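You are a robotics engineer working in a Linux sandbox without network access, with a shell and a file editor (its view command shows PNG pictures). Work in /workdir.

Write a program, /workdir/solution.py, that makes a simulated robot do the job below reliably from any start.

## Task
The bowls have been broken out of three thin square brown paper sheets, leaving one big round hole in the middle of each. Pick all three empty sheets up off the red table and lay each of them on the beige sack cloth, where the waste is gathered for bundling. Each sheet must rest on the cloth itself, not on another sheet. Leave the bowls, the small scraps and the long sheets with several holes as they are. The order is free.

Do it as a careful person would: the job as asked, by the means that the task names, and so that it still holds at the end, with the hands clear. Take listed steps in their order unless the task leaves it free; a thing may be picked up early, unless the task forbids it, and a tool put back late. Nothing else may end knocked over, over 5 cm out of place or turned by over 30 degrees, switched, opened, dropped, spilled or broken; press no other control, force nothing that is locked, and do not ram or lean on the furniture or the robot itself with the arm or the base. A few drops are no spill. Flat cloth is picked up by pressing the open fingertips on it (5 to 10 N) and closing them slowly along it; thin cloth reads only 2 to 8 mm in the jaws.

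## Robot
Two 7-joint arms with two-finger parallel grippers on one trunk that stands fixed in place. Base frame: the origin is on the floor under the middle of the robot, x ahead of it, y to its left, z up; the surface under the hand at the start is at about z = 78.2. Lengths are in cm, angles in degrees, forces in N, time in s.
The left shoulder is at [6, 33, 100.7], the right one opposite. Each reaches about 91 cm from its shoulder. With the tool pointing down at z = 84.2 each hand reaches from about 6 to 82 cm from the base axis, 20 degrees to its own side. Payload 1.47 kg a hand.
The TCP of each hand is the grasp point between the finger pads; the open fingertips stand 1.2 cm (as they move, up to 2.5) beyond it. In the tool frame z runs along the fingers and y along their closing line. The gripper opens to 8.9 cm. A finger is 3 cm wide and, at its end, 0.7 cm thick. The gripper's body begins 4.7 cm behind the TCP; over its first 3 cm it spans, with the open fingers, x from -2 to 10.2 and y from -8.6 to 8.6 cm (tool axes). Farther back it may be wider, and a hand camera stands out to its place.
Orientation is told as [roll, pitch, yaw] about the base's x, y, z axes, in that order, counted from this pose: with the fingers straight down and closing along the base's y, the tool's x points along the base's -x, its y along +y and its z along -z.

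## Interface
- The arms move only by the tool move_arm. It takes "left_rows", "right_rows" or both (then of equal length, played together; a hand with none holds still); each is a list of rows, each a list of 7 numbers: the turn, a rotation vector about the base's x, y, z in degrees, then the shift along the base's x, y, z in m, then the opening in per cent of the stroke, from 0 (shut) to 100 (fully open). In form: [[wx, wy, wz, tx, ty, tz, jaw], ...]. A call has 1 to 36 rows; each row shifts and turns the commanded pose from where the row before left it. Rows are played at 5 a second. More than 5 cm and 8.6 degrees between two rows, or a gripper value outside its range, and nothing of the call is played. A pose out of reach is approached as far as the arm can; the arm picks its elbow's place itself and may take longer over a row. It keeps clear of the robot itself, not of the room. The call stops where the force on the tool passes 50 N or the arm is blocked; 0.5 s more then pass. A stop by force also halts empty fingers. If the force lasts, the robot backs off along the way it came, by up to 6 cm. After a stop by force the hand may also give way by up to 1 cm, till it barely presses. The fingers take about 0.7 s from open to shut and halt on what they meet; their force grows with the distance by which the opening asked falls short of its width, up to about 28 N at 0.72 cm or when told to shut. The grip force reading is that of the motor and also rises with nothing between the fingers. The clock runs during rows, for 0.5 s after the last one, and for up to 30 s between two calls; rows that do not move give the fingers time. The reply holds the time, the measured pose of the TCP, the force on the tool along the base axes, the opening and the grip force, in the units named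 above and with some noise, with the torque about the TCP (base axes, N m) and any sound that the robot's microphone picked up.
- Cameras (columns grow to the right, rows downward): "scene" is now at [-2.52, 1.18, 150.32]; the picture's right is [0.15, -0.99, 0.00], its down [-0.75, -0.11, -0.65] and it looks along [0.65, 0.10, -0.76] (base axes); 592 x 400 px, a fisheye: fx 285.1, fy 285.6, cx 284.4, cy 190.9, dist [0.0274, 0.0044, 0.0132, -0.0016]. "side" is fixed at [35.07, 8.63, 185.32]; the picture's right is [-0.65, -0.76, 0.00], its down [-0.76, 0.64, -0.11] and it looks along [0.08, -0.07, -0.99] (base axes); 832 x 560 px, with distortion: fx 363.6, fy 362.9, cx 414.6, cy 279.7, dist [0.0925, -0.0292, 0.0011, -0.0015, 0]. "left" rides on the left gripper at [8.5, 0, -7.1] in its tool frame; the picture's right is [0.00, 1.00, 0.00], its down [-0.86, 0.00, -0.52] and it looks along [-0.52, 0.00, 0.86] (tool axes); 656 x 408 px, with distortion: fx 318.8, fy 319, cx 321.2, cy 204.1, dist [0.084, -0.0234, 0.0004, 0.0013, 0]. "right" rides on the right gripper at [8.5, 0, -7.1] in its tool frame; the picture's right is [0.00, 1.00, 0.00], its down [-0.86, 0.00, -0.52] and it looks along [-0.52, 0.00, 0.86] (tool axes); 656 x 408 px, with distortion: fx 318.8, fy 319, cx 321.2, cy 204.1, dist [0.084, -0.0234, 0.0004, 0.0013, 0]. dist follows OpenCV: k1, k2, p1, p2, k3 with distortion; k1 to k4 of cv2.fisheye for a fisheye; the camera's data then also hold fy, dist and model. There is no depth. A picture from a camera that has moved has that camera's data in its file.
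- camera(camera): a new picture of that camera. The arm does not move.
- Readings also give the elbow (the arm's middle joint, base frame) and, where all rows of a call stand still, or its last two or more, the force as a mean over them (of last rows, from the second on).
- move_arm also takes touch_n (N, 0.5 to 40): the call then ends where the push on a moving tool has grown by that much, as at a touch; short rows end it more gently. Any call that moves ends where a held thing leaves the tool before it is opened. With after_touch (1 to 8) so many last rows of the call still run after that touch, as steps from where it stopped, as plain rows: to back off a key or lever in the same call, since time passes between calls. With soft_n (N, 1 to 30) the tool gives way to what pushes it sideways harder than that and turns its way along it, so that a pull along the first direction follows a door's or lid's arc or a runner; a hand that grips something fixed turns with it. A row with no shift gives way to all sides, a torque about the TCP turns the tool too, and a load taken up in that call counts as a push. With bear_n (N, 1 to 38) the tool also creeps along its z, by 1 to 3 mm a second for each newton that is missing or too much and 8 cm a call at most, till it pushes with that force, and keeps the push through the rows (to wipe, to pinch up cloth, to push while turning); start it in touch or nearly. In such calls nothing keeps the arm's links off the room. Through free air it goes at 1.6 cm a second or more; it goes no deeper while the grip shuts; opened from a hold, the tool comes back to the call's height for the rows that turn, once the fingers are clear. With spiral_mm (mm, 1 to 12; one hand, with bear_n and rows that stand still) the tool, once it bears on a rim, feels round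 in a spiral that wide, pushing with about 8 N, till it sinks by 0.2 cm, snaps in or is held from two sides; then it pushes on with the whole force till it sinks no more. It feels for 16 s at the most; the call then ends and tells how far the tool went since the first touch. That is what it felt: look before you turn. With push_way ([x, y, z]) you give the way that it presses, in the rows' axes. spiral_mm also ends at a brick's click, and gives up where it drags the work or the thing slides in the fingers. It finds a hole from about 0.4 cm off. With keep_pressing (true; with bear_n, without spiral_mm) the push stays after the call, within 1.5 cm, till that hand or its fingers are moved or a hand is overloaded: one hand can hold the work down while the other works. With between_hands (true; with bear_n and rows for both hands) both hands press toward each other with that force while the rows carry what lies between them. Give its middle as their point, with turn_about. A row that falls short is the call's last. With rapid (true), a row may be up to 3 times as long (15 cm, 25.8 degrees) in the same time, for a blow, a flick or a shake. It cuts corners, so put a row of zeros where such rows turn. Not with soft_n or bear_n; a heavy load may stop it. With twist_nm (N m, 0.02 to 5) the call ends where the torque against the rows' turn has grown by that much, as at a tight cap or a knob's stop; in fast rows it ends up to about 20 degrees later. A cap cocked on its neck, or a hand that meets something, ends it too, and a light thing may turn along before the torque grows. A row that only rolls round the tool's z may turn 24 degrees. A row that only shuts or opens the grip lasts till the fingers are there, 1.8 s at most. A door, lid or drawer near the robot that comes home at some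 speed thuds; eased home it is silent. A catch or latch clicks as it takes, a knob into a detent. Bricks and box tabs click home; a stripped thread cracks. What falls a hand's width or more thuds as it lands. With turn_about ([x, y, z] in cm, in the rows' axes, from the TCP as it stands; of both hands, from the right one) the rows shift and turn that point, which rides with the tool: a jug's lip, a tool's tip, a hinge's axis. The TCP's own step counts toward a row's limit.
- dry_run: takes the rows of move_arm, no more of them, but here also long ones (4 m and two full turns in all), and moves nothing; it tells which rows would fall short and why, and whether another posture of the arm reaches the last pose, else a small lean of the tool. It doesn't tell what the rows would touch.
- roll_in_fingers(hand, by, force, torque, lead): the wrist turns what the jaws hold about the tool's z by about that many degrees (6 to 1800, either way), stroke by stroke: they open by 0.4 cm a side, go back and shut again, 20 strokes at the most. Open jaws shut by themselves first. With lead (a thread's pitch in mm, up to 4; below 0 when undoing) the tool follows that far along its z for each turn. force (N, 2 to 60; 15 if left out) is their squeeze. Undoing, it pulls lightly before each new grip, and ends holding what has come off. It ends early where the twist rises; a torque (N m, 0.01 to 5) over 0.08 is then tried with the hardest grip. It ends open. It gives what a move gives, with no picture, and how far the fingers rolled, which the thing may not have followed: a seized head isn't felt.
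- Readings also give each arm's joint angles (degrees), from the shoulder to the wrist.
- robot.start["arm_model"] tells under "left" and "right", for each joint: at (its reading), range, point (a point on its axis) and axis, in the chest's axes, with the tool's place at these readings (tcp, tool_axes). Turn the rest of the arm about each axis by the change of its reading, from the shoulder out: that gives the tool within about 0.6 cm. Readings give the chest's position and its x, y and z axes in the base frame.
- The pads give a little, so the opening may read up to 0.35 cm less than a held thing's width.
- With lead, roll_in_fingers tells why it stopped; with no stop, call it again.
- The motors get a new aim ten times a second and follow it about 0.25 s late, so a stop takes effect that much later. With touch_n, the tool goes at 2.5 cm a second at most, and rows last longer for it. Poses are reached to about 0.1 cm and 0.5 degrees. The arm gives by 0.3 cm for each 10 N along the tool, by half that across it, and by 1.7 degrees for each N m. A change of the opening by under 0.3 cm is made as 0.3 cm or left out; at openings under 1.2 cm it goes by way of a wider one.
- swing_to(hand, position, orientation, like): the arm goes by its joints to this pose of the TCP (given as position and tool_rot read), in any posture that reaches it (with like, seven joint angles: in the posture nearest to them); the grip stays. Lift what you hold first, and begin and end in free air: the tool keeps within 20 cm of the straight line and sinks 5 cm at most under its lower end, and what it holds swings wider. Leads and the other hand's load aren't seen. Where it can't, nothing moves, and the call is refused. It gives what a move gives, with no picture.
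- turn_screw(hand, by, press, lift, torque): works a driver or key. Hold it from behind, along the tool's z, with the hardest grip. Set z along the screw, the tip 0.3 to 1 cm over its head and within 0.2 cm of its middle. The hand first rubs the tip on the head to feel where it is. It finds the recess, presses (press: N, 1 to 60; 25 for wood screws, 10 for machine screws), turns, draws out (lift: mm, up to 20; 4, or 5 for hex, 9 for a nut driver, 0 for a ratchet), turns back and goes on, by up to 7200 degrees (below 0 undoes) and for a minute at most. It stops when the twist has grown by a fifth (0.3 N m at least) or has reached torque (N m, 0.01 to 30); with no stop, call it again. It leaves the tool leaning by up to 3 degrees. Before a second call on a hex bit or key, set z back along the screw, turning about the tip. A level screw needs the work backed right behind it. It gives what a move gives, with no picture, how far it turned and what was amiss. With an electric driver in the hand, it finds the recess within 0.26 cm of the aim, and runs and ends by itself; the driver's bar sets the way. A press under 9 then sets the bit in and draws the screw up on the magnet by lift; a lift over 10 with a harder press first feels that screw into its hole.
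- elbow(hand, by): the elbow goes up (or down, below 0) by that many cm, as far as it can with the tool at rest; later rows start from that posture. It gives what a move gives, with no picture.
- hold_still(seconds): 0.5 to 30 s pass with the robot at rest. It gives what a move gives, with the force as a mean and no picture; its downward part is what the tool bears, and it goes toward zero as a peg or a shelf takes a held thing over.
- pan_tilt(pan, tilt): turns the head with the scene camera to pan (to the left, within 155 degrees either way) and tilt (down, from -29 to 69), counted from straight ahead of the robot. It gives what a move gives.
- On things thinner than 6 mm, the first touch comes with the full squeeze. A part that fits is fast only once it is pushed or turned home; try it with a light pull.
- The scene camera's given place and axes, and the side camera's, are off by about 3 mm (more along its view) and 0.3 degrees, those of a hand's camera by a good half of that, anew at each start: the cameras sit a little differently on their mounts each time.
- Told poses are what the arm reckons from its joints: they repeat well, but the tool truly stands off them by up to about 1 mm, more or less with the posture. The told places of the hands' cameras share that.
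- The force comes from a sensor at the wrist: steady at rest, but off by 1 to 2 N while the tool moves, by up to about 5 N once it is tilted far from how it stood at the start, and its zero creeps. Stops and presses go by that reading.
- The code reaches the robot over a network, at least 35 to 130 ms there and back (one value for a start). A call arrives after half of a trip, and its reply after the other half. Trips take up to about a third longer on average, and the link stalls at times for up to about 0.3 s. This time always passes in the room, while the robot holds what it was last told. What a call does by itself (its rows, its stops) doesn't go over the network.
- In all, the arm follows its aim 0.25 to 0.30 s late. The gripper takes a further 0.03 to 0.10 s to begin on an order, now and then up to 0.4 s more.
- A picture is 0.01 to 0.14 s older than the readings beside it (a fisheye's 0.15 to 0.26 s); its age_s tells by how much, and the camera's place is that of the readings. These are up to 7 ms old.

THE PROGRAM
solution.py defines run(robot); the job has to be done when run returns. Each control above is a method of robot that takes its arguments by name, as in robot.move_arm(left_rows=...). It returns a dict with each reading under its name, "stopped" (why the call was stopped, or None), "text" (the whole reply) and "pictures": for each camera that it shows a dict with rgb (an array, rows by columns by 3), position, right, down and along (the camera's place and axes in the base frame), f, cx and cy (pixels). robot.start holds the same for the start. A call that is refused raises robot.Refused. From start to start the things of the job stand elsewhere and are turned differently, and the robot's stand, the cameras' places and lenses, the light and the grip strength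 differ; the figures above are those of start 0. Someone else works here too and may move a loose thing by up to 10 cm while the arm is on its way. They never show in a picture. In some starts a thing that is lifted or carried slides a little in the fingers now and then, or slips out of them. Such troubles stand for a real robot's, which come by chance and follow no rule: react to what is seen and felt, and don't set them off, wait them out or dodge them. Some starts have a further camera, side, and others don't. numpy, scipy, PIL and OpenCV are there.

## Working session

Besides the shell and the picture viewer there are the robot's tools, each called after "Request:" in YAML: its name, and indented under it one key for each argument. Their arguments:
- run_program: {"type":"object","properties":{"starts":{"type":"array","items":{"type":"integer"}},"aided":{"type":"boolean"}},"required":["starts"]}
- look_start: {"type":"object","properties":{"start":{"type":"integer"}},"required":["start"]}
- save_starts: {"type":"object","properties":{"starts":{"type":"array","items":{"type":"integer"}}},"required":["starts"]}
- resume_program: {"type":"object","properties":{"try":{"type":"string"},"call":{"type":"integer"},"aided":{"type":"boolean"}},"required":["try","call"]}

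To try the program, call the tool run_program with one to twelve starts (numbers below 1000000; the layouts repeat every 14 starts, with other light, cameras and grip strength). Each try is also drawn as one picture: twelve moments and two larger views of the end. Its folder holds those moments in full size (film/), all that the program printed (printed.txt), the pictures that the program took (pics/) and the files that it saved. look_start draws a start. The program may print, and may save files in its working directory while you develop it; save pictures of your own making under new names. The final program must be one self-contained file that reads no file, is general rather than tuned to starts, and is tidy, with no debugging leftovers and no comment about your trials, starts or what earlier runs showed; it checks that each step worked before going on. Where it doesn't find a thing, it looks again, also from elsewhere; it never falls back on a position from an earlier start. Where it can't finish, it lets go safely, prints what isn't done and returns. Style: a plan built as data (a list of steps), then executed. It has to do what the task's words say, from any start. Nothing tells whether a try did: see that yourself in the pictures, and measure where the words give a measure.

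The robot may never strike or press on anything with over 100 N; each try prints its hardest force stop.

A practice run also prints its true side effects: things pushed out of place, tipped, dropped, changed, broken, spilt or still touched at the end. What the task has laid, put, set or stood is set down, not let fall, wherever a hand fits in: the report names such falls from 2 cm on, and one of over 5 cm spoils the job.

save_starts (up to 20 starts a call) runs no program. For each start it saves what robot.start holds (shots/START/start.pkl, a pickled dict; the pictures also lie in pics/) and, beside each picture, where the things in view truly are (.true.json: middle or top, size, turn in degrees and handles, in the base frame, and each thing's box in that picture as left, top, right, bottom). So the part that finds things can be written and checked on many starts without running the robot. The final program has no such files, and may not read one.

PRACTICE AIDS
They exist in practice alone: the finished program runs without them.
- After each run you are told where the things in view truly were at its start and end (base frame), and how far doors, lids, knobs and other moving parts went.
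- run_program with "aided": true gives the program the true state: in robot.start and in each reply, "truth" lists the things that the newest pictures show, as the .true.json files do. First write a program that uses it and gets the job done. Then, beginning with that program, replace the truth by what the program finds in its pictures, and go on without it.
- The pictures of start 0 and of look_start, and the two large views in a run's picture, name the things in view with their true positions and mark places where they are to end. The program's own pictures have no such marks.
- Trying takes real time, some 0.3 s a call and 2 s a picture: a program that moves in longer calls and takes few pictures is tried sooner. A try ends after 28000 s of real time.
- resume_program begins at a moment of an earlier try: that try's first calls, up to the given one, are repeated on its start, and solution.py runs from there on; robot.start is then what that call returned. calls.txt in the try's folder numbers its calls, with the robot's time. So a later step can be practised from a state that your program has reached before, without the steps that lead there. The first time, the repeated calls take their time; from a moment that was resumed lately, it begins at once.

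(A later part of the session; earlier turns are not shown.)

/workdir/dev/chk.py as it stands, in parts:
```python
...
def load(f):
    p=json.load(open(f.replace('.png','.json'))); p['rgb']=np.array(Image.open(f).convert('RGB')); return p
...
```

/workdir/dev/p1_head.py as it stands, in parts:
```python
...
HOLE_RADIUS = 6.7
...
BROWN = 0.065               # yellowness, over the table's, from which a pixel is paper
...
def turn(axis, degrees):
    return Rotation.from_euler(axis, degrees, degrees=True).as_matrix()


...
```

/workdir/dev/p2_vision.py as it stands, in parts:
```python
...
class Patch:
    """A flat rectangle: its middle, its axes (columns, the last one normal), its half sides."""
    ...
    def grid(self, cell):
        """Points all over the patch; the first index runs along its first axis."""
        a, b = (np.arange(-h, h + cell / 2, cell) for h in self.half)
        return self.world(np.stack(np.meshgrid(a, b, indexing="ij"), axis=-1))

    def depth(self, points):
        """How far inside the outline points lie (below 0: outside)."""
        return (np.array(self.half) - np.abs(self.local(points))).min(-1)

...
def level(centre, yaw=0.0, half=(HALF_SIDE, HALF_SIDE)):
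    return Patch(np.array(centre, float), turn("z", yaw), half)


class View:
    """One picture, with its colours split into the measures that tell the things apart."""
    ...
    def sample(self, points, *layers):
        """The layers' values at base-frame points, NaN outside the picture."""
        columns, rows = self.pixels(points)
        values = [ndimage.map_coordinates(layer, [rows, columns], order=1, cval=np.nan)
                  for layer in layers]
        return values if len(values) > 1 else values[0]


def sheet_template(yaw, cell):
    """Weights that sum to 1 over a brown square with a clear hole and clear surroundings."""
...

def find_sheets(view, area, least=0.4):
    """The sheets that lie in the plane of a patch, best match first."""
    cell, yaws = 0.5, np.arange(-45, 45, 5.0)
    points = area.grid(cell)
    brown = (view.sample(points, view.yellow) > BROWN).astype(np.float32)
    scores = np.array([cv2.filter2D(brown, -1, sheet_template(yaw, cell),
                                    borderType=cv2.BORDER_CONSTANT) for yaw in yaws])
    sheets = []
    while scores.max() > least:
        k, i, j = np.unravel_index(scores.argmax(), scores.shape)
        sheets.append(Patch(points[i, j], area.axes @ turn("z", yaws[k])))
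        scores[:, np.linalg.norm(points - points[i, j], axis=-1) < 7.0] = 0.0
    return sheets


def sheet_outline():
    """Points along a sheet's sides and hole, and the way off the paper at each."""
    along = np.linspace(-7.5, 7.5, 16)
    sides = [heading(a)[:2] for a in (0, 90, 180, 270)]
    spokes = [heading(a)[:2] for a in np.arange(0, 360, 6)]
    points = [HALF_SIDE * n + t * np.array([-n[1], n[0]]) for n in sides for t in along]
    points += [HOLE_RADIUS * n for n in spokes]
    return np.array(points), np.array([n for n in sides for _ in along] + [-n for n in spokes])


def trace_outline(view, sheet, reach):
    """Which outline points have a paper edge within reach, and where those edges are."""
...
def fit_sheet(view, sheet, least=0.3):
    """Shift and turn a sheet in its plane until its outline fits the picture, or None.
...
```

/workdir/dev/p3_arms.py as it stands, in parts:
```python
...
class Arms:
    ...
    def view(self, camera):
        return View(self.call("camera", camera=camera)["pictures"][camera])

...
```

```bash
cd /workdir/dev && cat p3_arms.py p4_plan.py
```

```text
# ---------------------------------------------------------------------------- moving

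STROKE = 8.87
TIP = 2.42                  # how far the fingertips stand beyond the TCP, shut or nearly so
DOWN = np.diag([-1.0, 1.0, -1.0])
SHOULDERS = {"left": np.array([6.0, 33.0]), "right": np.array([6.0, -33.0])}
UPRIGHT_REACH = 62.0        # from a shoulder; farther out the hand has to lean
UPRIGHT_POSTURE = [80.0, -30.0, -45.0, 115.0, -20.0, 85.0, -140.0]
LYING_POSTURE = [60.0, 15.0, 30.0, 140.0, -90.0, 70.0, 65.0]


@dataclass
class Pose:
    """Where a hand is to be: its TCP, its tool axes (columns) and its opening."""
    position: np.ndarray
    axes: np.ndarray
    opening: float

    def shifted(self, shift):
        return Pose(self.position + shift, self.axes, self.opening)


def upright(position):
    return Pose(np.array(position, float), DOWN, STROKE)


def watching(hand, spot, target):
    """A pose at or short of a spot, from which the hand's camera sees past the fingers."""
    shoulder = on_level(SHOULDERS[hand], spot[2])
    position = shoulder + (spot - shoulder) * min(1.0, 55 / apart(spot, shoulder))
    way = target - position
    lean = np.degrees(np.arctan2(np.hypot(way[0], way[1]), -way[2])) - 23.0
    return Pose(position, turn("z", bearing(way)) @ turn("y", -lean) @ DOWN, STROKE)


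def towing(hand, start, course):
    """Tool axes for a tow: upright and narrow side first, or leaning where that cannot reach."""
    side, out = 1 if hand == "left" else -1, start[:2] - SHOULDERS[hand]
    lean = min(2.2 * (np.linalg.norm(out) - UPRIGHT_REACH), 40.0)
    if lean <= 0:
        return turn("z", 60 * side + wrap(course - 60 * side, 180)) @ DOWN
    return turn("z", bearing(out)) @ turn("y", -lean) @ turn("z", 90 * side) @ DOWN


def lying(pitch):
    """Tool axes with one finger over the other, pointing along x and down by pitch."""
    return turn("y", pitch - 90) @ turn("z", -90) @ DOWN


def rows_between(start, end, step, step_turn):
    spin = Rotation.from_matrix(end.axes @ start.axes.T).as_rotvec(degrees=True)
    shift = end.position - start.position
    count = int(max(np.linalg.norm(shift) / step, np.linalg.norm(spin) / step_turn)) + 1
    openings = np.linspace(start.opening, end.opening, count + 1)[1:]
    return [[float(v) for v in (*spin / count, *shift / count / 100, min(100, 100 * o / STROKE))]
            for o in openings]


class Arms:
    """The robot's controls in terms of poses, with the newest readings."""

    def __init__(self, robot):
        self.robot = robot
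        self.reading = dict(robot.start)
        self.opening = {hand: self.width(hand) for hand in ("left", "right")}

    def call(self, control, **arguments):
        try:
            reply = getattr(self.robot, control)(**arguments)
        except self.robot.Refused as refusal:
            raise Failed(f"{control} was refused: {refusal}") from refusal
        self.reading.update(reply)
        return reply

    def view(self, camera):
        return View(self.call("camera", camera=camera)["pictures"][camera])

    def width(self, hand):
        return self.reading[f"{hand}_gripper_width"]

    def pose(self, hand):
        return Pose(np.array(self.reading[f"{hand}_position"], float),
                    turn("xyz", self.reading[f"{hand}_tool_rot"]) @ DOWN, self.opening[hand])

    def rows(self, hand, path, step, step_turn):
        return [row for start, end in zip([self.pose(hand), *path], path)
                for row in rows_between(start, end, step, step_turn)]

    def play(self, hand, path, step=4.0, step_turn=7.0, **options):
        """Go along a path of poses; returns why the hand was stopped, or None."""
        rows = self.rows(hand, path, step, step_turn)
        for first in range(0, len(rows), 36):
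            part = rows[first:first + 36]
            stopped = self.call("move_arm", **{f"{hand}_rows": part}, **options)["stopped"]
            self.opening[hand] = part[-1][-1] * STROKE / 100
            if stopped:
                return stopped
        return None

    def is_at(self, hand, goal, within=0.6):
        now = self.pose(hand)
        off = Rotation.from_matrix(goal.axes @ now.axes.T).magnitude()
        return np.linalg.norm(goal.position - now.position) < within and np.degrees(off) < 3

    def follow(self, hand, path, **options):
        """Go along a path, with a second go at its end if the hand stays short of it."""
        stopped = self.play(hand, path, **options)
        if not stopped and not self.is_at(hand, path[-1]):
            stopped = self.play(hand, path[-1:], **options)
        return stopped

    def move(self, hand, *path, **options):
        """Go along a path, and fail unless the hand gets to its end."""
        stopped = self.follow(hand, path, **options)
        if stopped or not self.is_at(hand, path[-1]):
            raise Failed(f"the {hand} hand did not get there: {stopped or 'out of reach'}")

    def swing(self, hand, goal, posture):
        """Go through free air by the joints, ending near a posture far from their limits."""
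        angles = Rotation.from_matrix(goal.axes @ DOWN).as_euler("xyz", degrees=True)
        self.call("swing_to", hand=hand, position=goal.position.tolist(),
                  orientation=angles.tolist(), like=posture)

    def set_jaws(self, hand, opening):
        self.opening[hand] = opening
        self.call("move_arm", **{f"{hand}_rows": [[0.0] * 6 + [100 * opening / STROKE]]})

    def can_reach(self, hand, path):
        rows = self.rows(hand, path, 400.0, 360.0)
        return "every row is in reach" in self.call("dry_run", **{f"{hand}_rows": rows})["text"]

    def touch_down(self, hand, lowest, sure_below):
        """Sink until the hand touches; a stop above sure_below counts once it repeats."""
        for _ in range(5):
            before = self.pose(hand)
            goal = Pose(on_level(before.position, lowest), before.axes, before.opening)
            if not self.play(hand, [goal], step=0.3, touch_n=2.5):
                return False
            z = self.pose(hand).position[2]
            if z < sure_below or before.position[2] - z < 0.2:
                break
        return True


# ---------------------------------------------------------------------------- planning

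HOLD_BACK = 3.3             # a sheet at the edge has its middle this far inside it
STAGING = 8.0               # slanting tows end this far inside: at the edge they flick it off
SPOTS = np.arange(2.0, 20.1, 2.0)       # where along the edge the right hand can take it
BEST_SPOT = 12.0
TOW_LAG = 5.3               # a towed sheet's middle trails the shut fingers by this
BITE = 3.0                  # how far the fingers reach over the sheet
ENTRY_PITCH, CARRY_PITCH, LAY_PITCH, LEAVE_PITCH = 30.0, 15.0, 20.0, 36.0
ENTRY_OPENING = 4.0
CARRY_HEIGHT = 4.2          # of the sheet's far side over the table
LAY_CREEP = 0.6             # a sheet slides this far forward as the jaws open
WANTED_GAP, WANTED_MARGIN = 3.5, 0.7
LEAST_MARGIN = -3.0         # the cloth's hem is not straight, so a corner may seem to stick out
REGIONS = [(1, -1), (-1, -1), (-0.45, 1), (1, 1), (-1, 1)]      # of the cloth, in order of use


@dataclass
class Hold:
    """How a sheet lies in the right hand: its middle from the TCP, and its turn."""
    ahead: float
    left: float
    yaw: float

    def sheet(self, tool):
        plane = tool.axes[:, [2, 0, 1]]
        return Patch(tool.position + plane @ [self.ahead, self.left, 0],
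                     plane @ turn("z", self.yaw))

    def rim(self):
        """How far short of the sheet's middle the fingers' line meets its outline."""
        inward = [heading(self.yaw + k) for k in (-90, 0, 90)]
        return min((HALF_SIDE - self.left * n[1]) / n[0] for n in inward if n[0] > 0.01)

    def tool(self, flat, height, slope, pitch=None, opening=0.0):
        """The hand's pose for a sheet that would lie like the flat patch if let down.

        Its far side is at the given height, and it rises from there by slope. Open jaws may
        be steeper than that, by pitch; the near side then lies on the lower finger.
        """
        tilted = turn("z", flat.yaw) @ turn("y", slope)
        middle = on_level(flat.centre, height) + HALF_SIDE * (heading(flat.yaw) - tilted[:, 0])
        plane = tilted @ turn("z", -self.yaw)
        contact = middle - plane @ [self.rim(), self.left, 0]
        axes = plane @ lying(0.0 if pitch is None else pitch - slope)
        return Pose(contact + axes @ [0, opening / 2, self.rim() - self.ahead], axes, opening)


def slack(pitch, slope):
    """The opening at which a sheet lies loosely between fingers that are steeper than it."""
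    return BITE * np.sin(np.radians(pitch - slope)) + 1.25


def grips(sheet, edge):
    """The ways to take a sheet that hangs over the edge, best first: (sheet, hold)."""
    options = []
    for azimuth in np.arange(0.0, 46.0, 5.0):
        flat = level(sheet.centre, azimuth + wrap(sheet.yaw - azimuth, 90))
        frame = level(sheet.centre, azimuth)
        for left in np.arange(-4.0, 4.1, 1.0):
            hold = Hold(0.0, left, flat.yaw - azimuth)
            depth = hold.rim() - BITE
            hold.ahead = depth + TIP
            tips = frame.world([[-depth, -left - 1.5], [-depth, -left + 1.5]])
            to_table = (np.polyval(edge, tips[:, 1]) - tips[:, 0]).min()
            into_palm = -frame.local(flat.corners())[:, 0].min() - hold.ahead
            if to_table > 1.0 and into_palm < 3.5 and abs(hold.yaw) <= 35:
                cost = abs(left) + 0.15 * abs(hold.yaw) + 0.05 * abs(azimuth - 25)
                options.append((cost, flat, hold))
    return [option[1:] for option in sorted(options, key=lambda option: option[0])]


def grip_path(sheet, hold):
    """The hand's poses over the overhang, before it, round it, and on the way up with it."""
    z = sheet.centre[2]
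    entry = hold.tool(sheet, z - 0.85, 0.0, ENTRY_PITCH, ENTRY_OPENING)
    before = entry.shifted(-(4.8 + 0.04 * abs(hold.yaw)) * entry.axes[:, 2])
    lift = []
    for share in (0.0, 0.35, 0.7, 1.0):
        slope, pitch = share * CARRY_PITCH, ENTRY_PITCH + share * (CARRY_PITCH - ENTRY_PITCH)
        lift.append(hold.tool(sheet, z + 0.3, slope, pitch, slack(pitch, slope)))
    return [before.shifted(5 * UP), before, entry, *lift]


def lay_path(place, hold, table):
    """The hand's poses over a place, with the far side down, and lowering the near side."""
    start, far = level(place.centre - LAY_CREEP * heading(place.yaw), place.yaw), table + 1.0
    lowering = [hold.tool(start, far, slope, pitch, slack(pitch, slope))
                for slope, pitch in ((14, 29), (9, LEAVE_PITCH))]
    return [hold.tool(start, table + CARRY_HEIGHT, LAY_PITCH), hold.tool(start, far, LAY_PITCH),
            *lowering]


def crowding(sheet, route, obstacles):
    """How much nearer than it should, and than at first, a sheet passes things on a route."""
    stops = [sheet.centre, *route]
    places = [level(place, sheet.yaw) for a, b in zip(stops, stops[1:])
              for place in np.linspace(a, b, 12)]
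    return sum(max(0.0, min(2.0, sheet.gap(thing)) - min(place.gap(thing) for place in places))
               for thing in obstacles)


def choose_slide(candidates, sheets, edge, cloth):
    """The sheet with the shortest clear route to just before a spot on the edge, and that route."""
    options = []
    for sheet in candidates:
        x, y, z = sheet.centre
        obstacles = [cloth, *without(sheet, sheets)]
        for along in SPOTS:
            front = np.polyval(edge, along)
            spot, stage = (np.array([front + inside, along, z]) for inside in (HOLD_BACK, STAGING))
            routes = [[stage], [np.array([stage[0], y, z]), stage],
                      [np.array([min(max(x, stage[0]), front + 19), along, z]), stage]]
            if abs(y - along) <= 1.0 and x < stage[0]:
                routes = [[]]
            for route in routes:
                length = sum(map(apart, [sheet.centre, *route], [*route, spot])) + 10 * len(route)
                cost = length + 1.5 * abs(along - BEST_SPOT)
                options.append((cost + 40 * crowding(sheet, [*route, spot], obstacles), sheet, route))
    return min(options, key=lambda option: option[0])[1:]


def free_places(cloth, sheets, twists):
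    """Places on the cloth clear of the sheets, best first; far before near leaves the hand room."""
    inset = np.minimum(np.array(cloth.half) - HALF_SIDE - WANTED_MARGIN, HALF_SIDE + WANTED_GAP)
    nudges = [np.array([a, b]) for a in np.arange(-2, 6.1, 0.5) for b in np.arange(-3, 4.1, 1.0)]
    nudges.sort(key=lambda nudge: np.abs(nudge).sum())

    def room(place):
        gap = min((place.gap(sheet) for sheet in sheets), default=np.inf)
        return min(gap / WANTED_GAP, (cloth.margin(place) + 2) / (WANTED_MARGIN + 2), 0.99)

    options = []
    for rank, region in enumerate(REGIONS):
        for twist in twists:
            place = max((level(cloth.world((inset - nudge) * region), cloth.yaw + twist)
                         for nudge in nudges), key=room)
            if room(place) > 0.2:
                options.append((0.6 * rank + 0.02 * abs(twist) - room(place)
                                - 10 * min(room(place), 0.5), place))
    return [place for _, place in sorted(options, key=lambda option: option[0])]


def leaves_room(cloth, laid):
    """Whether the sheets still to come find places beside those that are laid."""
    return len(laid) >= SHEET_COUNT or any(leaves_room(cloth, [*laid, place])
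                                           for place in free_places(cloth, laid, [0]))


def sort_sheets(sheets, cloth):
    """Split the sheets into those that are well laid and those that have to be moved."""
    laid = [sheet for sheet in sheets if cloth.margin(sheet) > LEAST_MARGIN
            and all(sheet.gap(other) > 0.0 for other in without(sheet, sheets))]
    while laid and not leaves_room(cloth, laid):
        laid = without(min(laid, key=lambda sheet: apart(sheet.centre, cloth.centre)), laid)
    return laid, [sheet for sheet in sheets if not any(sheet is done for done in laid)]
```

```bash
cd /workdir/dev && cat p5_job.py; cat p9_debug.py
```

```text
# ---------------------------------------------------------------------------- doing

PARK = {"left": upright([18, 60, 108]), "right": upright([18, -60, 108])}
HEAD_AIMS = [(-6, 48), (14, 48), (-28, 45), (-6, 62)]
SHOW_PLACES = [(15, 2, 0), (8, 10, 12)]     # from the edge, along it, and the hand's azimuth
LOOK_HEIGHT = 19.0          # of the TCP over the table, to measure one sheet
LEG = 24.0                  # the longest single tow
CLEARANCES = (0.8, 0.8, 0.5, 0.3)           # of fingers over the cloth, so as not to drag it
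TWISTS = (0, -6, 6, -12)    # of a laid sheet against the cloth, where the wrist needs it
ROUNDS = 12


class Job:
    """What is known of the table, and the steps that a plan is made of."""

    def __init__(self, robot):
        self.arms = Arms(robot)
        self.table = TABLE_GUESS
        self.table_felt = False
        self.edge = None
        self.cloth = None
        self.laid, self.waiting = [], []
        self.sheet = None       # the one being worked on, as last measured
        self.places = []        # where it may be laid
        self.hold = None        # set while it is between the fingers

    # -- looking

    def rise(self, hand, opening):
        """Lift an empty hand clear of everything on the table."""
        now = self.arms.pose(hand)
        lift = self.table + LOOK_HEIGHT - 4.0 - now.position[2]
        if lift > 0 or abs(now.opening - opening) > 0.3:
            self.arms.play(hand, [Pose(now.position + max(lift, 0) * UP, now.axes, opening)])

    def hover(self, hand, goal, posture=UPRIGHT_POSTURE):
        """Bring an empty hand to a pose high over the table."""
        self.rise(hand, goal.opening)
        try:
            self.arms.swing(hand, goal, posture)
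        except Failed:
            self.arms.move(hand, goal)

    def park(self, hand):
        if not self.arms.is_at(hand, PARK[hand]):
            self.hover(hand, PARK[hand])

    def aim_head(self, pan, tilt):
        if np.abs(np.subtract(self.arms.reading["head pan, tilt"], (pan, tilt))).max() > 1:
            self.arms.call("pan_tilt", pan=pan, tilt=tilt)
            self.arms.call("hold_still", seconds=0.5)

    def look_from_head(self):
        """Find the edge, the cloth and the sheets, turning the head while any is missing."""
        sheets, cloth = [], None
        area = level([62.0, 0.0, self.table + SHEET_RISE], half=(48, 78))
        for pan, tilt in HEAD_AIMS:
            self.aim_head(pan, tilt)
            view = self.arms.view("scene")
            for sheet in measure_sheets(view, area):
                if all(apart(sheet.centre, known.centre) > 6 for known in sheets):
                    sheets.append(sheet)
            if self.edge is None:
                self.edge = find_edge(view, self.table, -50, 50)
            cloth = cloth or find_cloth(view, self.table + CLOTH_RISE, sheets)
            if len(sheets) >= SHEET_COUNT and cloth and self.edge is not None:
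                break
        return sheets, cloth

    def resting_height(self, sheet):
        share = np.mean(self.cloth.depth(sheet.grid(3.0)) > 0)
        return self.table + SHEET_RISE + min(1.0, 1.5 * share) * (LAID_RISE - SHEET_RISE)

    def resting(self, view, sheet):
        """Move a sheet along the line of sight to the height that the cloth gives it."""
        z, sight = self.resting_height(sheet), sheet.centre - view.position
        return level(view.position + sight * (z - view.position[2]) / sight[2], sheet.yaw)

    def look_at_cloth(self, rough):
        """Measure the cloth with the right hand's camera; returns the sheets on and near it."""
        for back, height in ((22, 40), (30, 34)):
            spot = on_level(rough.world([-back, 0]), self.table + height)
            self.hover("right", watching("right", spot, rough.centre))
            view = self.arms.view("right")
            area = level(on_level(rough.centre, self.table + LAID_RISE), half=(42, 45))
            sheets = measure_sheets(view, area)
            cloth = find_cloth(view, self.table + CLOTH_RISE, sheets, rough)
            if cloth:
                self.cloth = cloth
                return [self.resting(view, sheet) for sheet in sheets]
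        raise Failed("the cloth is not where the head saw it")

    def survey(self):
        """Find everything anew, and sort the sheets into those laid and those waiting."""
        self.park("left")
        self.park("right")
        sheets, rough = self.look_from_head()
        rough = rough or self.cloth
        if rough is None or self.edge is None:
            raise Failed("the cloth or the table's edge is not to be seen")
        closer = self.look_at_cloth(rough)
        sheets = closer + [s for s in sheets if all(apart(s.centre, c.centre) > 7 for c in closer)]
        self.laid, self.waiting = sort_sheets(sheets, self.cloth)

    def look_down(self, hand, expected):
        """Measure the sheet, at or on its way to a place, and the table's edge if that is near."""
        spot = on_level(expected - [3, 0, 0], self.table + LOOK_HEIGHT)
        near = apart(spot, SHOULDERS[hand]) < UPRIGHT_REACH
        self.hover(hand, upright(spot) if near else watching(hand, spot + 8 * UP, expected))
        view = self.arms.view(hand)
        area = level(on_level(expected, self.resting_height(level(expected))), half=(32, 32))
        trail = np.linspace(self.sheet.centre, expected, 12)
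        found = [sheet for sheet in measure_sheets(view, area)
                 if min(apart(sheet.centre, spot) for spot in trail) < 4.0]
        if not found:
            raise Failed("the sheet is not where it should be")
        self.sheet, y = self.resting(view, found[0]), expected[1]
        edge = find_edge(view, self.table, y - 25, y + 25)
        if edge is not None and abs(np.polyval(edge - self.edge, y)) < 2.0:
            self.edge = self.edge + [0, np.polyval(edge - self.edge, y)]
        if apart(self.sheet.centre, expected) > 6.0:
            self.look_down(hand, self.sheet.centre)

    def check_sheet(self, hand):
        """Fail unless a close camera still shows paper, and none in the hole, where it was."""
        view = self.arms.view(hand)
        points = self.sheet.grid(0.5).reshape(-1, 3)
        radius = np.linalg.norm(self.sheet.local(points), axis=1)
        yellow, light = view.sample(points, view.yellow, view.light)
        seen = light > 90
        paper = yellow[seen & (radius > HOLE_RADIUS + 0.7) & (self.sheet.depth(points) > 0.9)]
        hole = yellow[seen & (radius < HOLE_RADIUS - 0.8)]
        if len(paper) < 20 or np.mean(paper > BROWN) < 0.6 or sum(hole > BROWN) > 0.12 * len(hole):
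            raise Failed("the sheet has moved")

    # -- planning

    def places_for(self, sheet, twists):
        others = without(sheet, self.laid + self.waiting)
        return [place for place in free_places(self.cloth, others, twists)
                if leaves_room(self.cloth, [*self.laid, place])]

    def make_plan(self):
        """The steps that bring one more sheet to a place of its own on the cloth."""
        astray = [sheet for sheet in self.waiting if self.cloth.depth(sheet.centre) > -2.5]
        if astray:
            return self.plan_shift(astray)
        if not self.waiting:
            raise Failed("a sheet is not to be seen")
        sheet, route = choose_slide(self.waiting, self.laid + self.waiting, self.edge, self.cloth)
        self.places = self.places_for(sheet, TWISTS)
        if not self.places:
            raise Failed("no free place on the cloth")
        far_left = sheet.centre[1] > 10 and apart(sheet.centre, SHOULDERS["right"]) > 58
        hand, other = ("left", "right") if far_left else ("right", "left")
        return [
            (self.park, {"hand": other}),
            (self.locate, {"hand": hand, "sheet": sheet}),
            *[(self.slide, {"hand": hand, "goal": goal}) for goal in route],
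            (self.hang_over, {"hand": hand}),
            (self.park, {"hand": "left"}),
            (self.take, {}),
            (self.inspect, {}),
            (self.lay, {"places": self.places}),
        ]

    def plan_shift(self, astray):
        """The steps for a sheet that came down over the hem, on another or in the way."""
        options = []
        for sheet in astray:
            others = without(sheet, self.laid + self.waiting)
            for place in self.places_for(sheet, [wrap(sheet.yaw - self.cloth.yaw, 90)]):
                cost = apart(sheet.centre, place.centre) + 40 * crowding(sheet, [place.centre], others)
                options.append((cost, sheet, place))
        if not options:
            raise Failed("no free place on the cloth")
        _, sheet, place = min(options, key=lambda option: option[0])
        return [
            (self.locate, {"hand": "right", "sheet": sheet}),
            (self.shift, {"goal": place.centre}),
        ]

    # -- steps

    def locate(self, hand, sheet):
        self.sheet = sheet
        self.look_down(hand, sheet.centre)

    def slide(self, hand, goal):
        """Bring the sheet to a place in short tows, as the fingers may ride over its rim."""
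        for _ in range(8):
            distance = apart(self.sheet.centre, goal)
            if distance < 2.0:
                return
            self.tow(hand, self.sheet.centre + (goal - self.sheet.centre) / np.ceil(distance / LEG))
        raise Failed("the sheet does not follow the fingers")

    def shift(self, goal):
        """Bring the sheet to a place on the cloth, with the fingers as high as will catch it."""
        for clearance in CLEARANCES:
            self.tow("right", goal, clearance)
            if apart(self.sheet.centre, goal) < 1.5:
                return
        raise Failed("the sheet does not follow the fingers")

    def tow(self, hand, goal, clearance=0.0):
        """Set the shut fingers in the hole and draw the sheet along."""
        way = heading(bearing(goal - self.sheet.centre))
        start, touch = self.sheet.centre + 2.0 * way, self.table + TIP
        axes = towing(hand, start, bearing(way))

        def fingers(point, z):
            return Pose(on_level(point - TIP * axes[:, 2], z), axes, 0.0)

        self.arms.move(hand, fingers(start, touch + 6), fingers(start, touch + 1.2), step=3.0)
        if not self.arms.touch_down(hand, touch - 2.0, touch + 0.2 if self.table_felt else 0.0):
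            raise Failed("no table under the fingers")
        z = self.arms.pose(hand).position[2]
        if not clearance:
            self.check_footing(hand, z - TIP)
        stop = goal + TOW_LAG * way
        for press in (0.05, 0.0, -0.05):        # less each time that the fingertips dig in
            now, height = self.arms.pose(hand), z + clearance - press
            path = [Pose(on_level(now.position, height), axes, 0.0), fingers(stop, height)]
            if not self.arms.play(hand, path, step=max(0.25, apart(start, stop) / 33), touch_n=15.0):
                break
        end = self.arms.pose(hand)
        self.arms.play(hand, [end.shifted(0.2 * UP - way), end.shifted(4 * UP - 2 * way)], step=1.5)
        self.look_down(hand, end.position + TIP * axes[:, 2] - TOW_LAG * way)

    def check_footing(self, hand, height):
        """Fail unless the fingers stand in the hole, on the table; the first touch gives its height."""
        self.check_sheet(hand)
        if not self.table_felt:
            self.table, self.table_felt = height, True
        elif height > self.table + 0.4:
            raise Failed("the fingers stand on something")

    def hang_over(self, hand):
        """Draw the sheet square to the edge, far enough to be gripped and not so far as to tip."""
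        for _ in range(5):
            x, y, z = self.sheet.centre
            spot = np.array([np.polyval(self.edge, y) + HOLD_BACK, y, z])
            if abs(x - spot[0]) < 0.9:
                return
            self.tow(hand, spot)
        raise Failed("the sheet does not come to rest at the edge")

    def choose_grip(self):
        """A grip in reach, if possible one with which the hand also gets to the best place."""
        options = grips(self.sheet, self.edge)[:50]
        for place in (self.places[0], None):
            for sheet, hold in options:
                above, before, entry, *lift = grip_path(sheet, hold)
                path = [above, before.shifted(-before.axes[:, 2]), entry, lift[-1]]
                if place:
                    slid = Hold(hold.ahead + 1.0, hold.left, hold.yaw - 5.0)
                    path += [self.showing(slid, *SHOW_PLACES[0]), *lay_path(place, slid, self.table)]
                if self.arms.can_reach("right", path):
                    return sheet, hold
        raise Failed("the overhang cannot be gripped where it lies")

    def take(self):
        """Put a finger under the overhang, raise it until it lies along the pads, and shut."""
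        ready = on_level([self.sheet.centre[0] + 3, 8.0], self.table + LOOK_HEIGHT)
        self.hover("right", Pose(ready, turn("z", 15) @ lying(ENTRY_PITCH), ENTRY_OPENING),
                   LYING_POSTURE)
        sheet, hold = self.choose_grip()
        above, before, entry, *lift = grip_path(sheet, hold)
        self.arms.move("right", above)
        self.check_sheet("right")
        self.arms.move("right", before, step=2.0)
        self.hold = hold
        self.arms.move("right", entry, step=1.0)
        self.arms.move("right", *lift, step=0.8, step_turn=2.5)
        self.arms.set_jaws("right", 0.0)
        inward = level(sheet.centre + [2, 0, 0], sheet.yaw)
        self.carry(hold.tool(inward, self.table + CARRY_HEIGHT, CARRY_PITCH))

    def carry(self, pose):
        self.arms.move("right", pose, step=2.5, step_turn=5.0)

    def showing(self, hold, inward, along, azimuth):
        spot = level([np.polyval(self.edge, along) + inward, along, 0.0], azimuth + hold.yaw)
        return hold.tool(spot, self.table + CARRY_HEIGHT, CARRY_PITCH)

    def inspect(self):
        """Show the sheet to the head's camera, and measure how it lies in the fingers."""
        self.aim_head(*HEAD_AIMS[0])
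        for show_place in SHOW_PLACES:
            self.carry(self.showing(self.hold, *show_place))
            tool = self.arms.pose("right")
            expected, plane = self.hold.sheet(tool), Hold(0.0, 0.0, 0.0).sheet(tool)
            area = Patch(expected.centre, plane.axes, (20, 20))
            for sheet in measure_sheets(self.arms.view("scene"), area):
                if apart(sheet.centre, expected.centre) < 5:
                    self.hold = Hold(*plane.local(sheet.centre),
                                     wrap(bearing(plane.axes.T @ sheet.axes[:, 0]), 90))
                    return
        raise Failed("the sheet is not to be seen in the hand")

    def lay(self, places):
        """Set the far side down, lower the near side on the lower finger, and draw it out."""
        paths = (lay_path(place, self.hold, self.table) for place in places)
        path = next((path for path in paths if self.arms.can_reach("right", path)), None)
        if path is None:
            raise Failed("no free place is in reach")
        over, down, *lowering = path
        self.carry(over)
        self.arms.move("right", down, step=0.7)
        self.arms.set_jaws("right", slack(LAY_PITCH, LAY_PITCH))
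        self.hold = None
        self.arms.follow("right", lowering, step=0.7, step_turn=2.5)
        back = -heading(bearing(down.axes[:, 2]))
        clear = lowering[-1].shifted(5.0 * back + 0.5 * UP)
        self.arms.follow("right", [clear], step=0.6)
        self.arms.follow("right", [clear.shifted(3 * back + 12 * UP)])

    def let_go(self):
        """After a failed step: leave no sheet in the air, and lift the hands clear."""
        try:
            if self.hold and self.arms.opening["right"] == 0:
                held = self.hold.sheet(self.arms.pose("right"))
                self.lay([*self.places, level(held.centre, held.yaw)])
        except Failed as trouble:
            print(f"While setting the sheet down: {trouble}")
        if self.hold:
            self.hold = None
            self.arms.set_jaws("right", ENTRY_OPENING)
            now = self.arms.pose("right")
            self.arms.play("right", [now.shifted(-6 * now.axes[:, 2])], step=1.5)
        for hand in ("left", "right"):
            self.rise(hand, self.arms.opening[hand])


def run(robot):
    job = Job(robot)
    for rounds_left in range(ROUNDS, -1, -1):
        try:
            job.survey()
            if len(job.laid) >= SHEET_COUNT:
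                print("All three sheets lie on the cloth, side by side.")
                return
            if rounds_left:
                for step, arguments in job.make_plan():
                    step(**arguments)
        except Failed as trouble:
            print(f"Looking again: {trouble}")
            job.let_go()
    print(f"Not done: only {len(job.laid)} of {SHEET_COUNT} sheets lie well on the cloth.")


# ======================= development tracing (not part of the final program)
import functools
def _fmt(v):
    if isinstance(v,Patch):
        t=np.degrees(np.arccos(np.clip(v.axes[2,2],-1,1)))
        return f'P({v.centre[0]:.1f},{v.centre[1]:.1f},{v.centre[2]:.1f} y{v.yaw:.0f} t{t:.0f}'+(f' h{v.half[0]:.1f},{v.half[1]:.1f}' if v.half[0]!=HALF_SIDE else '')+')'
    if isinstance(v,Hold): return f'H({v.ahead:.1f},{v.left:.1f},{v.yaw:.0f})'
    if isinstance(v,(list,tuple)): return '['+' '.join(map(_fmt,v))+']'
    if isinstance(v,np.ndarray): return str(v.round(2).tolist())
    if isinstance(v,float): return f'{v:.1f}'
    return str(v)
_last={'t':None}
_call=Arms.call
def _c(self,control,**a):
    try: r=_call(self,control,**a)
    except Failed as e:
        print('      REFUSED',str(e)[:250]); raise
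    if control=='camera' and 'truth' in r:
        s=sorted({(tuple(t['centre']),t.get('yaw'),t.get('tilt')) for t in r['truth'] if 'pressed' in t['name']})
        c=[t['centre'] for t in r['truth'] if 'sack' in t['name']][:1]
        if (s,c)!=_last['t']: print('      TRUTH',a['camera'],s,c)
        _last['t']=(s,c)
    if control in('move_arm','swing_to'):
        h=a.get('hand') or ('left' if 'left_rows' in a else 'right')
        st=r['stopped']
        if st and 'changed by as much' in st: st='touch'
        snd=[l for l in r['text'].split('\n') if 'sound' in l.lower() or 'thud' in l.lower() or 'heard' in l.lower()]
        near=[t for t in r.get('truth',[]) if 'pressed' in t['name'] and apart(t['centre'],r[h+'_position'])<16]
        snd=snd+[f"{t['centre']} {t.get('yaw')} {t.get('tilt')}" for t in near[:1]]
        print(f"      . {r['clock']} {h[0]}{'S' if control=='swing_to' else ''} {r[h+'_position']} {r[h+'_tool_rot']} F{r[h+'_force']} w{r[h+'_gripper_width']} q{[round(x) for x in r[h+'_joint angles']]} {st or ''} {snd or ''}")
    if control=='dry_run': _last['dry']=_last.get('dry',0)+1
    return r
Arms.call=_c
def _wrap(name):
    f=getattr(Job,name)
    @functools.wraps(f)
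    def g(self,*a,**k):
        r=f(self,*a,**k)
        if name=='look_from_head': return r
        extra={'survey':lambda:f'laid {_fmt(self.laid)} waiting {_fmt(self.waiting)} cloth {_fmt(self.cloth)} edge {_fmt(self.edge)} gaps {[round(p.gap(q),1) for i,p in enumerate(self.laid) for q in self.laid[:i]]} margins {[round(self.cloth.margin(p),1) for p in self.laid]}',
               'look_down':lambda:f'{_fmt(self.sheet)} edge {np.polyval(self.edge,10):.2f} table {self.table:.2f}','inspect':lambda:_fmt(self.hold)+_fmt(self.hold.sheet(self.arms.pose('right'))),'take':lambda:_fmt(self.hold)+f" az {bearing(self.arms.pose('right').axes[:,2]):.0f} w {self.arms.width('right')}",'carry':lambda:f"w {self.arms.width('right')}"}.get(name,lambda:'')()
        print(f"{self.arms.reading['clock']:6.1f} {name} {_fmt([v[:1] if isinstance(v,list) else v for v in k.values()])} -> {'' if r is None or isinstance(r,View) else _fmt(r)} {extra} dry={_last.get('dry',0)}")
        return r
    setattr(Job,name,g)
for _n in TRACED if 'TRACED' in globals() else ('survey','look_from_head','look_down','tow','take','inspect','lay','shift'): _wrap(_n)


_run=run
def run(robot):
    import builtins,io
    buf=[]; real=builtins.print
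    def keep(*a,**k):
        s=' '.join(map(str,a)); buf.append(s); real(s)
    globals()['print']=keep
    try: _run(robot)
    finally:
        real(' '*2600)
        for s in [s for s in buf if not s.startswith(' ') and not s[0].isdigit()][-6:]: real(s[:160])
```

```bash
cd /workdir && grep -h " take " runs/*/printed.txt | grep -o " w [0-9.]*" | sort | uniq -c; grep -h "      \. " runs/02[0-8]*/printed.txt | grep " r " | grep -o " w0\.[0-9]*" | sort | uniq -c | head -40; cat dev/chk.py | head -40; grep -v '^      \. ' runs/028_start5/printed.txt | grep survey | tail -3 | cut -c1-400
```

```text
      3  w 0.0
      6  w 0.1
     19  w 0.11
     36  w 0.12
     16  w 0.13
      5  w 0.14
      3  w 0.15
      5  w 0.16
      2  w 0.17
      4  w 0.19
      4  w 0.2
      2  w 0.23
      3  w 0.24
      1  w 0.26
      1  w 0.31
      2  w 0.36
    905  w0.0
      3  w0.06
     15  w0.1
     75  w0.11
     93  w0.12
     32  w0.13
     13  w0.15
     12  w0.17
     19  w0.19
     15  w0.2
      5  w0.23
      5  w0.26
import sys,json
exec(open('p1_head.py').read()+open('p2_vision.py').read())
from PIL import Image
def load(f):
    p=json.load(open(f.replace('.png','.json'))); p['rgb']=np.array(Image.open(f).convert('RGB')); return p
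if __name__=='__main__':
    f=sys.argv[1]; x,y,yaw=map(float,sys.argv[2:5]); view=View(load(f)); sheet=level([x,y,78.46],yaw)
    points = sheet.grid(0.5).reshape(-1, 3)
    radius = np.linalg.norm(sheet.local(points), axis=1)
    yellow, light = view.sample(points, view.yellow, view.light)
    seen = light > 90
    paper = yellow[seen & (radius > HOLE_RADIUS + 0.6) & (sheet.depth(points) > 0.6)]
    hole = yellow[seen & (radius < HOLE_RADIUS - 0.8)]
    print(len(paper),np.mean(paper>BROWN),np.percentile(paper,[5,25,50]),len(hole),np.mean(hole>BROWN),np.percentile(hole,[50,80,95]))
    fit=fit_sheet(view,sheet); print(fit and (fit.centre,fit.yaw))
    im=view.picture['rgb'].copy(); im2=np.dstack([np.clip(view.yellow*1000+50,0,255)]*3).astype(np.uint8); im2[view.yellow>BROWN,2]=0
    u,v=view.pixels(sheet.world(sheet_outline()[0]))
    for a,b in zip(u,v): cv2.circle(im,(int(a),int(b)),1,(0,255,255),-1)
    Image.fromarray(np.hstack([im,im2])).save('v.png')
 211.2 survey [] ->  laid [P(75.0,-10.3,80.0 y-18 t0) P(74.9,-32.5,80.0 y-1 t0)] waiting [P(36.9,-33.4,78.5 y-13 t0)] cloth P(75.5,-26.3,78.8 y-20 t0 h20.4,25.1) edge [0.0, 24.36] gaps [2.4] margins [1.2, 7.6] dry=4
 314.9 survey [] ->  laid [P(75.0,-10.3,80.0 y-18 t0) P(74.8,-32.4,80.0 y-1 t0)] waiting [P(91.6,-16.8,80.0 y-18 t0) P(105.4,-25.7,78.9 y42 t0)] cloth P(75.5,-26.2,78.8 y-20 t0 h20.4,25.0) edge [0.0, 24.33] gaps [2.4] margins [1.1, 7.6] dry=6
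 322.0 survey [] ->  laid [P(75.1,-10.4,80.0 y-18 t0) P(74.8,-32.6,80.0 y-1 t0) P(91.6,-17.0,80.0 y-18 t0)] waiting [] cloth P(75.4,-26.4,78.8 y-20 t0 h20.3,25.1) edge [0.0, 24.33] gaps [2.4, 0.2, 0.2] margins [1.1, 7.6, -0.9] dry=6
```

View /workdir/runs/028_start5/pics/191_right.png

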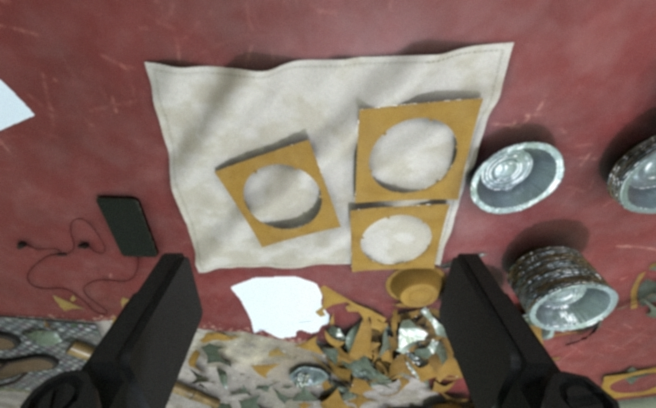

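```bash
cd /workdir/dev && cat > phantom.py <<'EOF'
import sys,glob,json
exec(open('chk.py').read().split("if __name__")[0])
from multiprocessing import Pool
def scored(view, area, least=0.3):
    cell, yaws = 0.5, np.arange(-45, 45, 5.0)
    points = area.grid(cell)
    brown = (view.sample(points, view.yellow) > BROWN).astype(np.float32)
    scores = np.array([cv2.filter2D(brown, -1, sheet_template(yaw, cell), borderType=cv2.BORDER_CONSTANT) for yaw in yaws])
    out=[]
    while scores.max() > least:
        k, i, j = np.unravel_index(scores.argmax(), scores.shape)
        out.append((float(scores.max()),Patch(points[i, j], area.axes @ turn("z", yaws[k]))))
        scores[:, np.linalg.norm(points - points[i, j], axis=-1) < 7.0] = 0.0
    return out
def one(f):
    p=json.load(open(f.replace('.png','.json')))
    if 'position' not in p: return []
    if f.endswith('right.png'):
        if p['position'][2]<112 or p['along'][0]<0.1: return []
        area=level([78,-26,80.0],half=(42,45))
    else: 
        area=level([62,0,78.45],half=(48,78))
    v=View(load(f)); res=[]
    for s,sh in scored(v,area):
        fit=fit_sheet(v,sh)
        share=0
        if fit: share=trace_outline(v,fit,1.2)[0].mean()
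        res.append((f,round(s,2),round(share,2),sh.centre[:2].round(0).tolist()))
    return res
if __name__=='__main__':
    fs=[f for pre in sys.argv[1:] for f in sorted(glob.glob(f'../runs/{pre}*/pics/*_right.png'))]
    with Pool(8) as P: R=sum(P.map(one,fs),[])
    print(len(R))
    sc=np.array([r[1] for r in R]); print(np.histogram(sc,np.arange(0.3,1.05,0.05)))
    for r in sorted(R,key=lambda r:r[1]):
        if 0.36<r[1]<0.72 and r[2]>0: print(r)
EOF
ls ../runs | tail -70 | tr '\n' ' '; nproc; time python3 phantom.py 02 | tail -60
```

```text
002_start0 003_start0 004_start0 005_start0 007_start1 008_start0 009_start0 009_start1 010_start1 011_start1 012_start1 013_start0 013_start1 014_start0 014_start1 015_start0 016_start1 016_start2 016_start3 016_start4 017_start1 018_start4 018_start5 018_start6 018_start7 018_start8 019_start10 019_start11 019_start12 019_start13 019_start9 020_start10 021_start14 021_start15 021_start16 021_start17 021_start18 021_start19 021_start20 021_start21 021_start22 021_start23 022_start22 023_start21 023_start22 023_start5 023_start6 024_start6 025_start6 026_start12 026_start3 026_start6 026_start8 027_start3 027_start6 027_start8 028_start10 028_start21 028_start5 028_start6 028_start9 2
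('../runs/023_start5/pics/706_right.png', 0.37, np.float64(0.44), [113.0, -36.0])
('../runs/023_start5/pics/768_right.png', 0.37, np.float64(0.43), [113.0, -36.0])
('../runs/026_start8/pics/008_right.png', 0.37, np.float64(0.43), [112.0, -36.0])
('../runs/027_start8/pics/008_right.png', 0.37, np.float64(0.44), [112.0, -36.0])
('../runs/028_start10/pics/064_right.png', 0.37, np.float64(0.43), [113.0, -36.0])
('../runs/028_start10/pics/241_right.png', 0.37, np.float64(0.43), [113.0, -36.0])
('../runs/028_start5/pics/000_right.png', 0.37, np.float64(0.39), [36.0, -34.0])
('../runs/028_start5/pics/008_right.png', 0.37, np.float64(0.44), [113.0, -36.0])
('../runs/028_start5/pics/024_right.png', 0.37, np.float64(0.43), [113.0, -36.0])
('../runs/028_start5/pics/082_right.png', 0.37, np.float64(0.44), [113.0, -36.0])
('../runs/028_start5/pics/195_right.png', 0.37, np.float64(0.44), [112.0, -37.0])
('../runs/023_start21/pics/281_right.png', 0.38, np.float64(0.97), [36.0, -15.0])
('../runs/023_start6/pics/059_right.png', 0.38, np.float64(0.35), [54.0, -12.0])
('../runs/023_start21/pics/296_right.png', 0.39, np.float64(0.97), [36.0, -15.0])
('../runs/023_start21/pics/311_right.png', 0.39, np.float64(0.97), [36.0, -15.0])
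('../runs/023_start21/pics/326_right.png', 0.39, np.float64(0.97), [36.0, -15.0])
('../runs/023_start21/pics/341_right.png', 0.39, np.float64(0.97), [36.0, -15.0])
('../runs/023_start21/pics/356_right.png', 0.39, np.float64(0.97), [36.0, -15.0])
('../runs/023_start21/pics/371_right.png', 0.39, np.float64(0.97), [36.0, -15.0])
('../runs/023_start21/pics/386_right.png', 0.39, np.float64(0.97), [36.0, -15.0])
('../runs/023_start22/pics/193_right.png', 0.39, np.float64(0.44), [102.0, -27.0])
('../runs/023_start6/pics/000_right.png', 0.39, np.float64(0.46), [37.0, -5.0])
('../runs/026_start6/pics/000_right.png', 0.39, np.float64(0.46), [37.0, -5.0])
('../runs/027_start6/pics/000_right.png', 0.39, np.float64(0.46), [37.0, -5.0])
('../runs/028_start6/pics/000_right.png', 0.39, np.float64(0.46), [37.0, -5.0])
('../runs/028_start6/pics/070_right.png', 0.39, np.float64(0.4), [55.0, -13.0])
('../runs/021_start14/pics/000_right.png', 0.41, np.float64(0.8), [37.0, 7.0])
('../runs/028_start5/pics/195_right.png', 0.41, np.float64(0.35), [104.0, -26.0])
('../runs/028_start6/pics/121_right.png', 0.41, np.float64(0.41), [55.0, -13.0])
('../runs/028_start9/pics/000_right.png', 0.42, np.float64(0.86), [36.0, -34.0])
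('../runs/021_start23/pics/000_right.png', 0.43, np.float64(0.64), [36.0, -34.0])
('../runs/021_start22/pics/000_right.png', 0.44, np.float64(0.51), [36.0, -37.0])
('../runs/021_start23/pics/000_right.png', 0.44, np.float64(0.52), [38.0, -8.0])
('../runs/023_start22/pics/000_right.png', 0.44, np.float64(0.51), [36.0, -37.0])
('../runs/023_start21/pics/211_right.png', 0.45, np.float64(0.57), [86.0, -46.0])
('../runs/023_start21/pics/191_right.png', 0.46, np.float64(0.59), [86.0, -46.0])
('../runs/023_start21/pics/201_right.png', 0.46, np.float64(0.57), [86.0, -46.0])
('../runs/021_start16/pics/000_right.png', 0.49, np.float64(1.0), [38.0, -38.0])
('../runs/021_start16/pics/000_right.png', 0.5, np.float64(0.87), [38.0, -8.0])
('../runs/023_start6/pics/000_right.png', 0.5, np.float64(0.76), [38.0, -40.0])
('../runs/026_start6/pics/000_right.png', 0.5, np.float64(0.76), [38.0, -40.0])
('../runs/027_start6/pics/000_right.png', 0.5, np.float64(0.76), [38.0, -40.0])
('../runs/028_start6/pics/000_right.png', 0.5, np.float64(0.76), [38.0, -40.0])
('../runs/028_start9/pics/000_right.png', 0.5, np.float64(0.81), [38.0, -8.0])
('../runs/026_start3/pics/000_right.png', 0.53, np.float64(0.57), [40.0, -2.0])
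('../runs/027_start3/pics/000_right.png', 0.53, np.float64(0.57), [40.0, -2.0])
('../runs/021_start14/pics/000_right.png', 0.55, np.float64(1.0), [40.0, -18.0])
('../runs/026_start3/pics/000_right.png', 0.63, np.float64(0.73), [41.0, -28.0])
('../runs/027_start3/pics/000_right.png', 0.63, np.float64(0.73), [41.0, -28.0])
('../runs/023_start21/pics/201_right.png', 0.64, np.float64(0.73), [67.0, -38.0])
('../runs/023_start21/pics/211_right.png', 0.64, np.float64(0.73), [67.0, -38.0])
('../runs/023_start21/pics/191_right.png', 0.65, np.float64(0.73), [67.0, -38.0])
('../runs/021_start17/pics/051_right.png', 0.69, np.float64(0.7), [84.0, -42.0])
('../runs/021_start17/pics/075_right.png', 0.69, np.float64(0.69), [84.0, -42.0])
('../runs/023_start22/pics/193_right.png', 0.7, np.float64(0.72), [81.0, -42.0])
('../runs/028_start5/pics/191_right.png', 0.7, np.float64(0.81), [92.0, -17.0])
('../runs/028_start5/pics/195_right.png', 0.7, np.float64(0.81), [92.0, -17.0])
('../runs/021_start17/pics/117_right.png', 0.71, np.float64(0.7), [84.0, -42.0])
('../runs/021_start17/pics/173_right.png', 0.71, np.float64(0.73), [84.0, -42.0])
('../runs/023_start22/pics/100_right.png', 0.71, np.float64(0.73), [81.0, -42.0])
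real	0m9.771s
user	0m18.028s
sys	0m0.627s
```

```bash
cd /workdir/dev && cp -r bak1 /tmp/bak1_copy 2>/dev/null; mkdir -p bak2 && cp p1_head.py p2_vision.py p3_arms.py p4_plan.py p5_job.py bak2/ && python3 - <<'EOF'
s=open('p2_vision.py').read()
old=s[s.index("def find_sheets"):s.index("def sheet_outline")]
new='''def find_sheets(view, area, least=0.4):
    """The sheets that lie in the plane of a patch, best match first; no paper counts twice."""
    cell, yaws = 0.5, np.arange(-45, 45, 5.0)
    points, templates = area.grid(cell), [sheet_template(yaw, cell) for yaw in yaws]
    brown = (view.sample(points, view.yellow) > BROWN).astype(np.float32)
    sheets = []
    while True:
        scores = np.array([cv2.filter2D(brown, -1, template, borderType=cv2.BORDER_CONSTANT)
                           for template in templates])
        if scores.max() < least:
            return sheets
        k, i, j = np.unravel_index(scores.argmax(), scores.shape)
        sheets.append(Patch(points[i, j], area.axes @ turn("z", yaws[k])))
        radius = np.linalg.norm(points - points[i, j], axis=-1)
        brown[(sheets[-1].depth(points) > -0.7) & (radius > HOLE_RADIUS - 0.7)] = 0.0


'''
open('p2_vision.py','w').write(s.replace(old,new))
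EOF
cat > cmp_find.py <<'EOF'
import sys,glob,json,time
from multiprocessing import Pool
from PIL import Image
A={};B={}
exec(open('p1_head.py').read()+open('bak2/p2_vision.py').read(),A)
exec(open('p1_head.py').read()+open('p2_vision.py').read(),B)
import numpy as np
def one(f):
    p=json.load(open(f.replace('.png','.json'))) if __import__('os').path.exists(f.replace('.png','.json')) else {}
    if 'position' not in p: return None
    p['rgb']=np.array(Image.open(f).convert('RGB'))
    res=[]
    for M in (A,B):
        if f.endswith('scene.png'): area=M['level']([62,0,78.45],half=(48,78))
        elif p['position'][2]>112 and p['along'][0]>0.1: area=M['level']([78,-26,80.0],half=(42,45))
        else: return None
        res.append([s.centre[:2] for s in M['measure_sheets'](M['View'](p),area)])
    a,b=res
    lost=[x.round(0).tolist() for x in a if not any(np.hypot(*(x-y))<1 for y in b)]
    new=[x.round(0).tolist() for x in b if not any(np.hypot(*(x-y))<1 for y in a)]
    return f,len(a),len(b),lost,new
if __name__=='__main__':
    fs=sorted(glob.glob('../shots/*/pics/*scene.png')+glob.glob('../runs/02[1-8]*/pics/*_right.png')+glob.glob('../runs/02[1-8]*/pics/*_scene.png'))
    with Pool(2) as P: R=[r for r in P.map(one,fs) if r]
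    print(len(R))
    for r in R:
        if r[3] or r[4]: print(r)
EOF
time python3 cmp_find.py
```

```text
463
('../runs/021_start19/pics/047_scene.png', 1, 2, [], [[36.0, -5.0]])
('../runs/021_start21/pics/040_scene.png', 2, 1, [[39.0, -10.0]], [])
('../runs/023_start21/pics/040_scene.png', 2, 1, [[40.0, -10.0]], [])
('../runs/023_start22/pics/100_right.png', 2, 2, [[82.0, -42.0]], [[80.0, -42.0]])
('../runs/023_start22/pics/193_right.png', 3, 3, [[82.0, -42.0]], [[80.0, -42.0]])
('../runs/023_start5/pics/047_scene.png', 1, 2, [], [[36.0, -4.0]])
('../runs/028_start5/pics/195_right.png', 4, 3, [[104.0, -26.0]], [])
real	1m57.947s
user	3m8.697s
sys	0m3.481s
```

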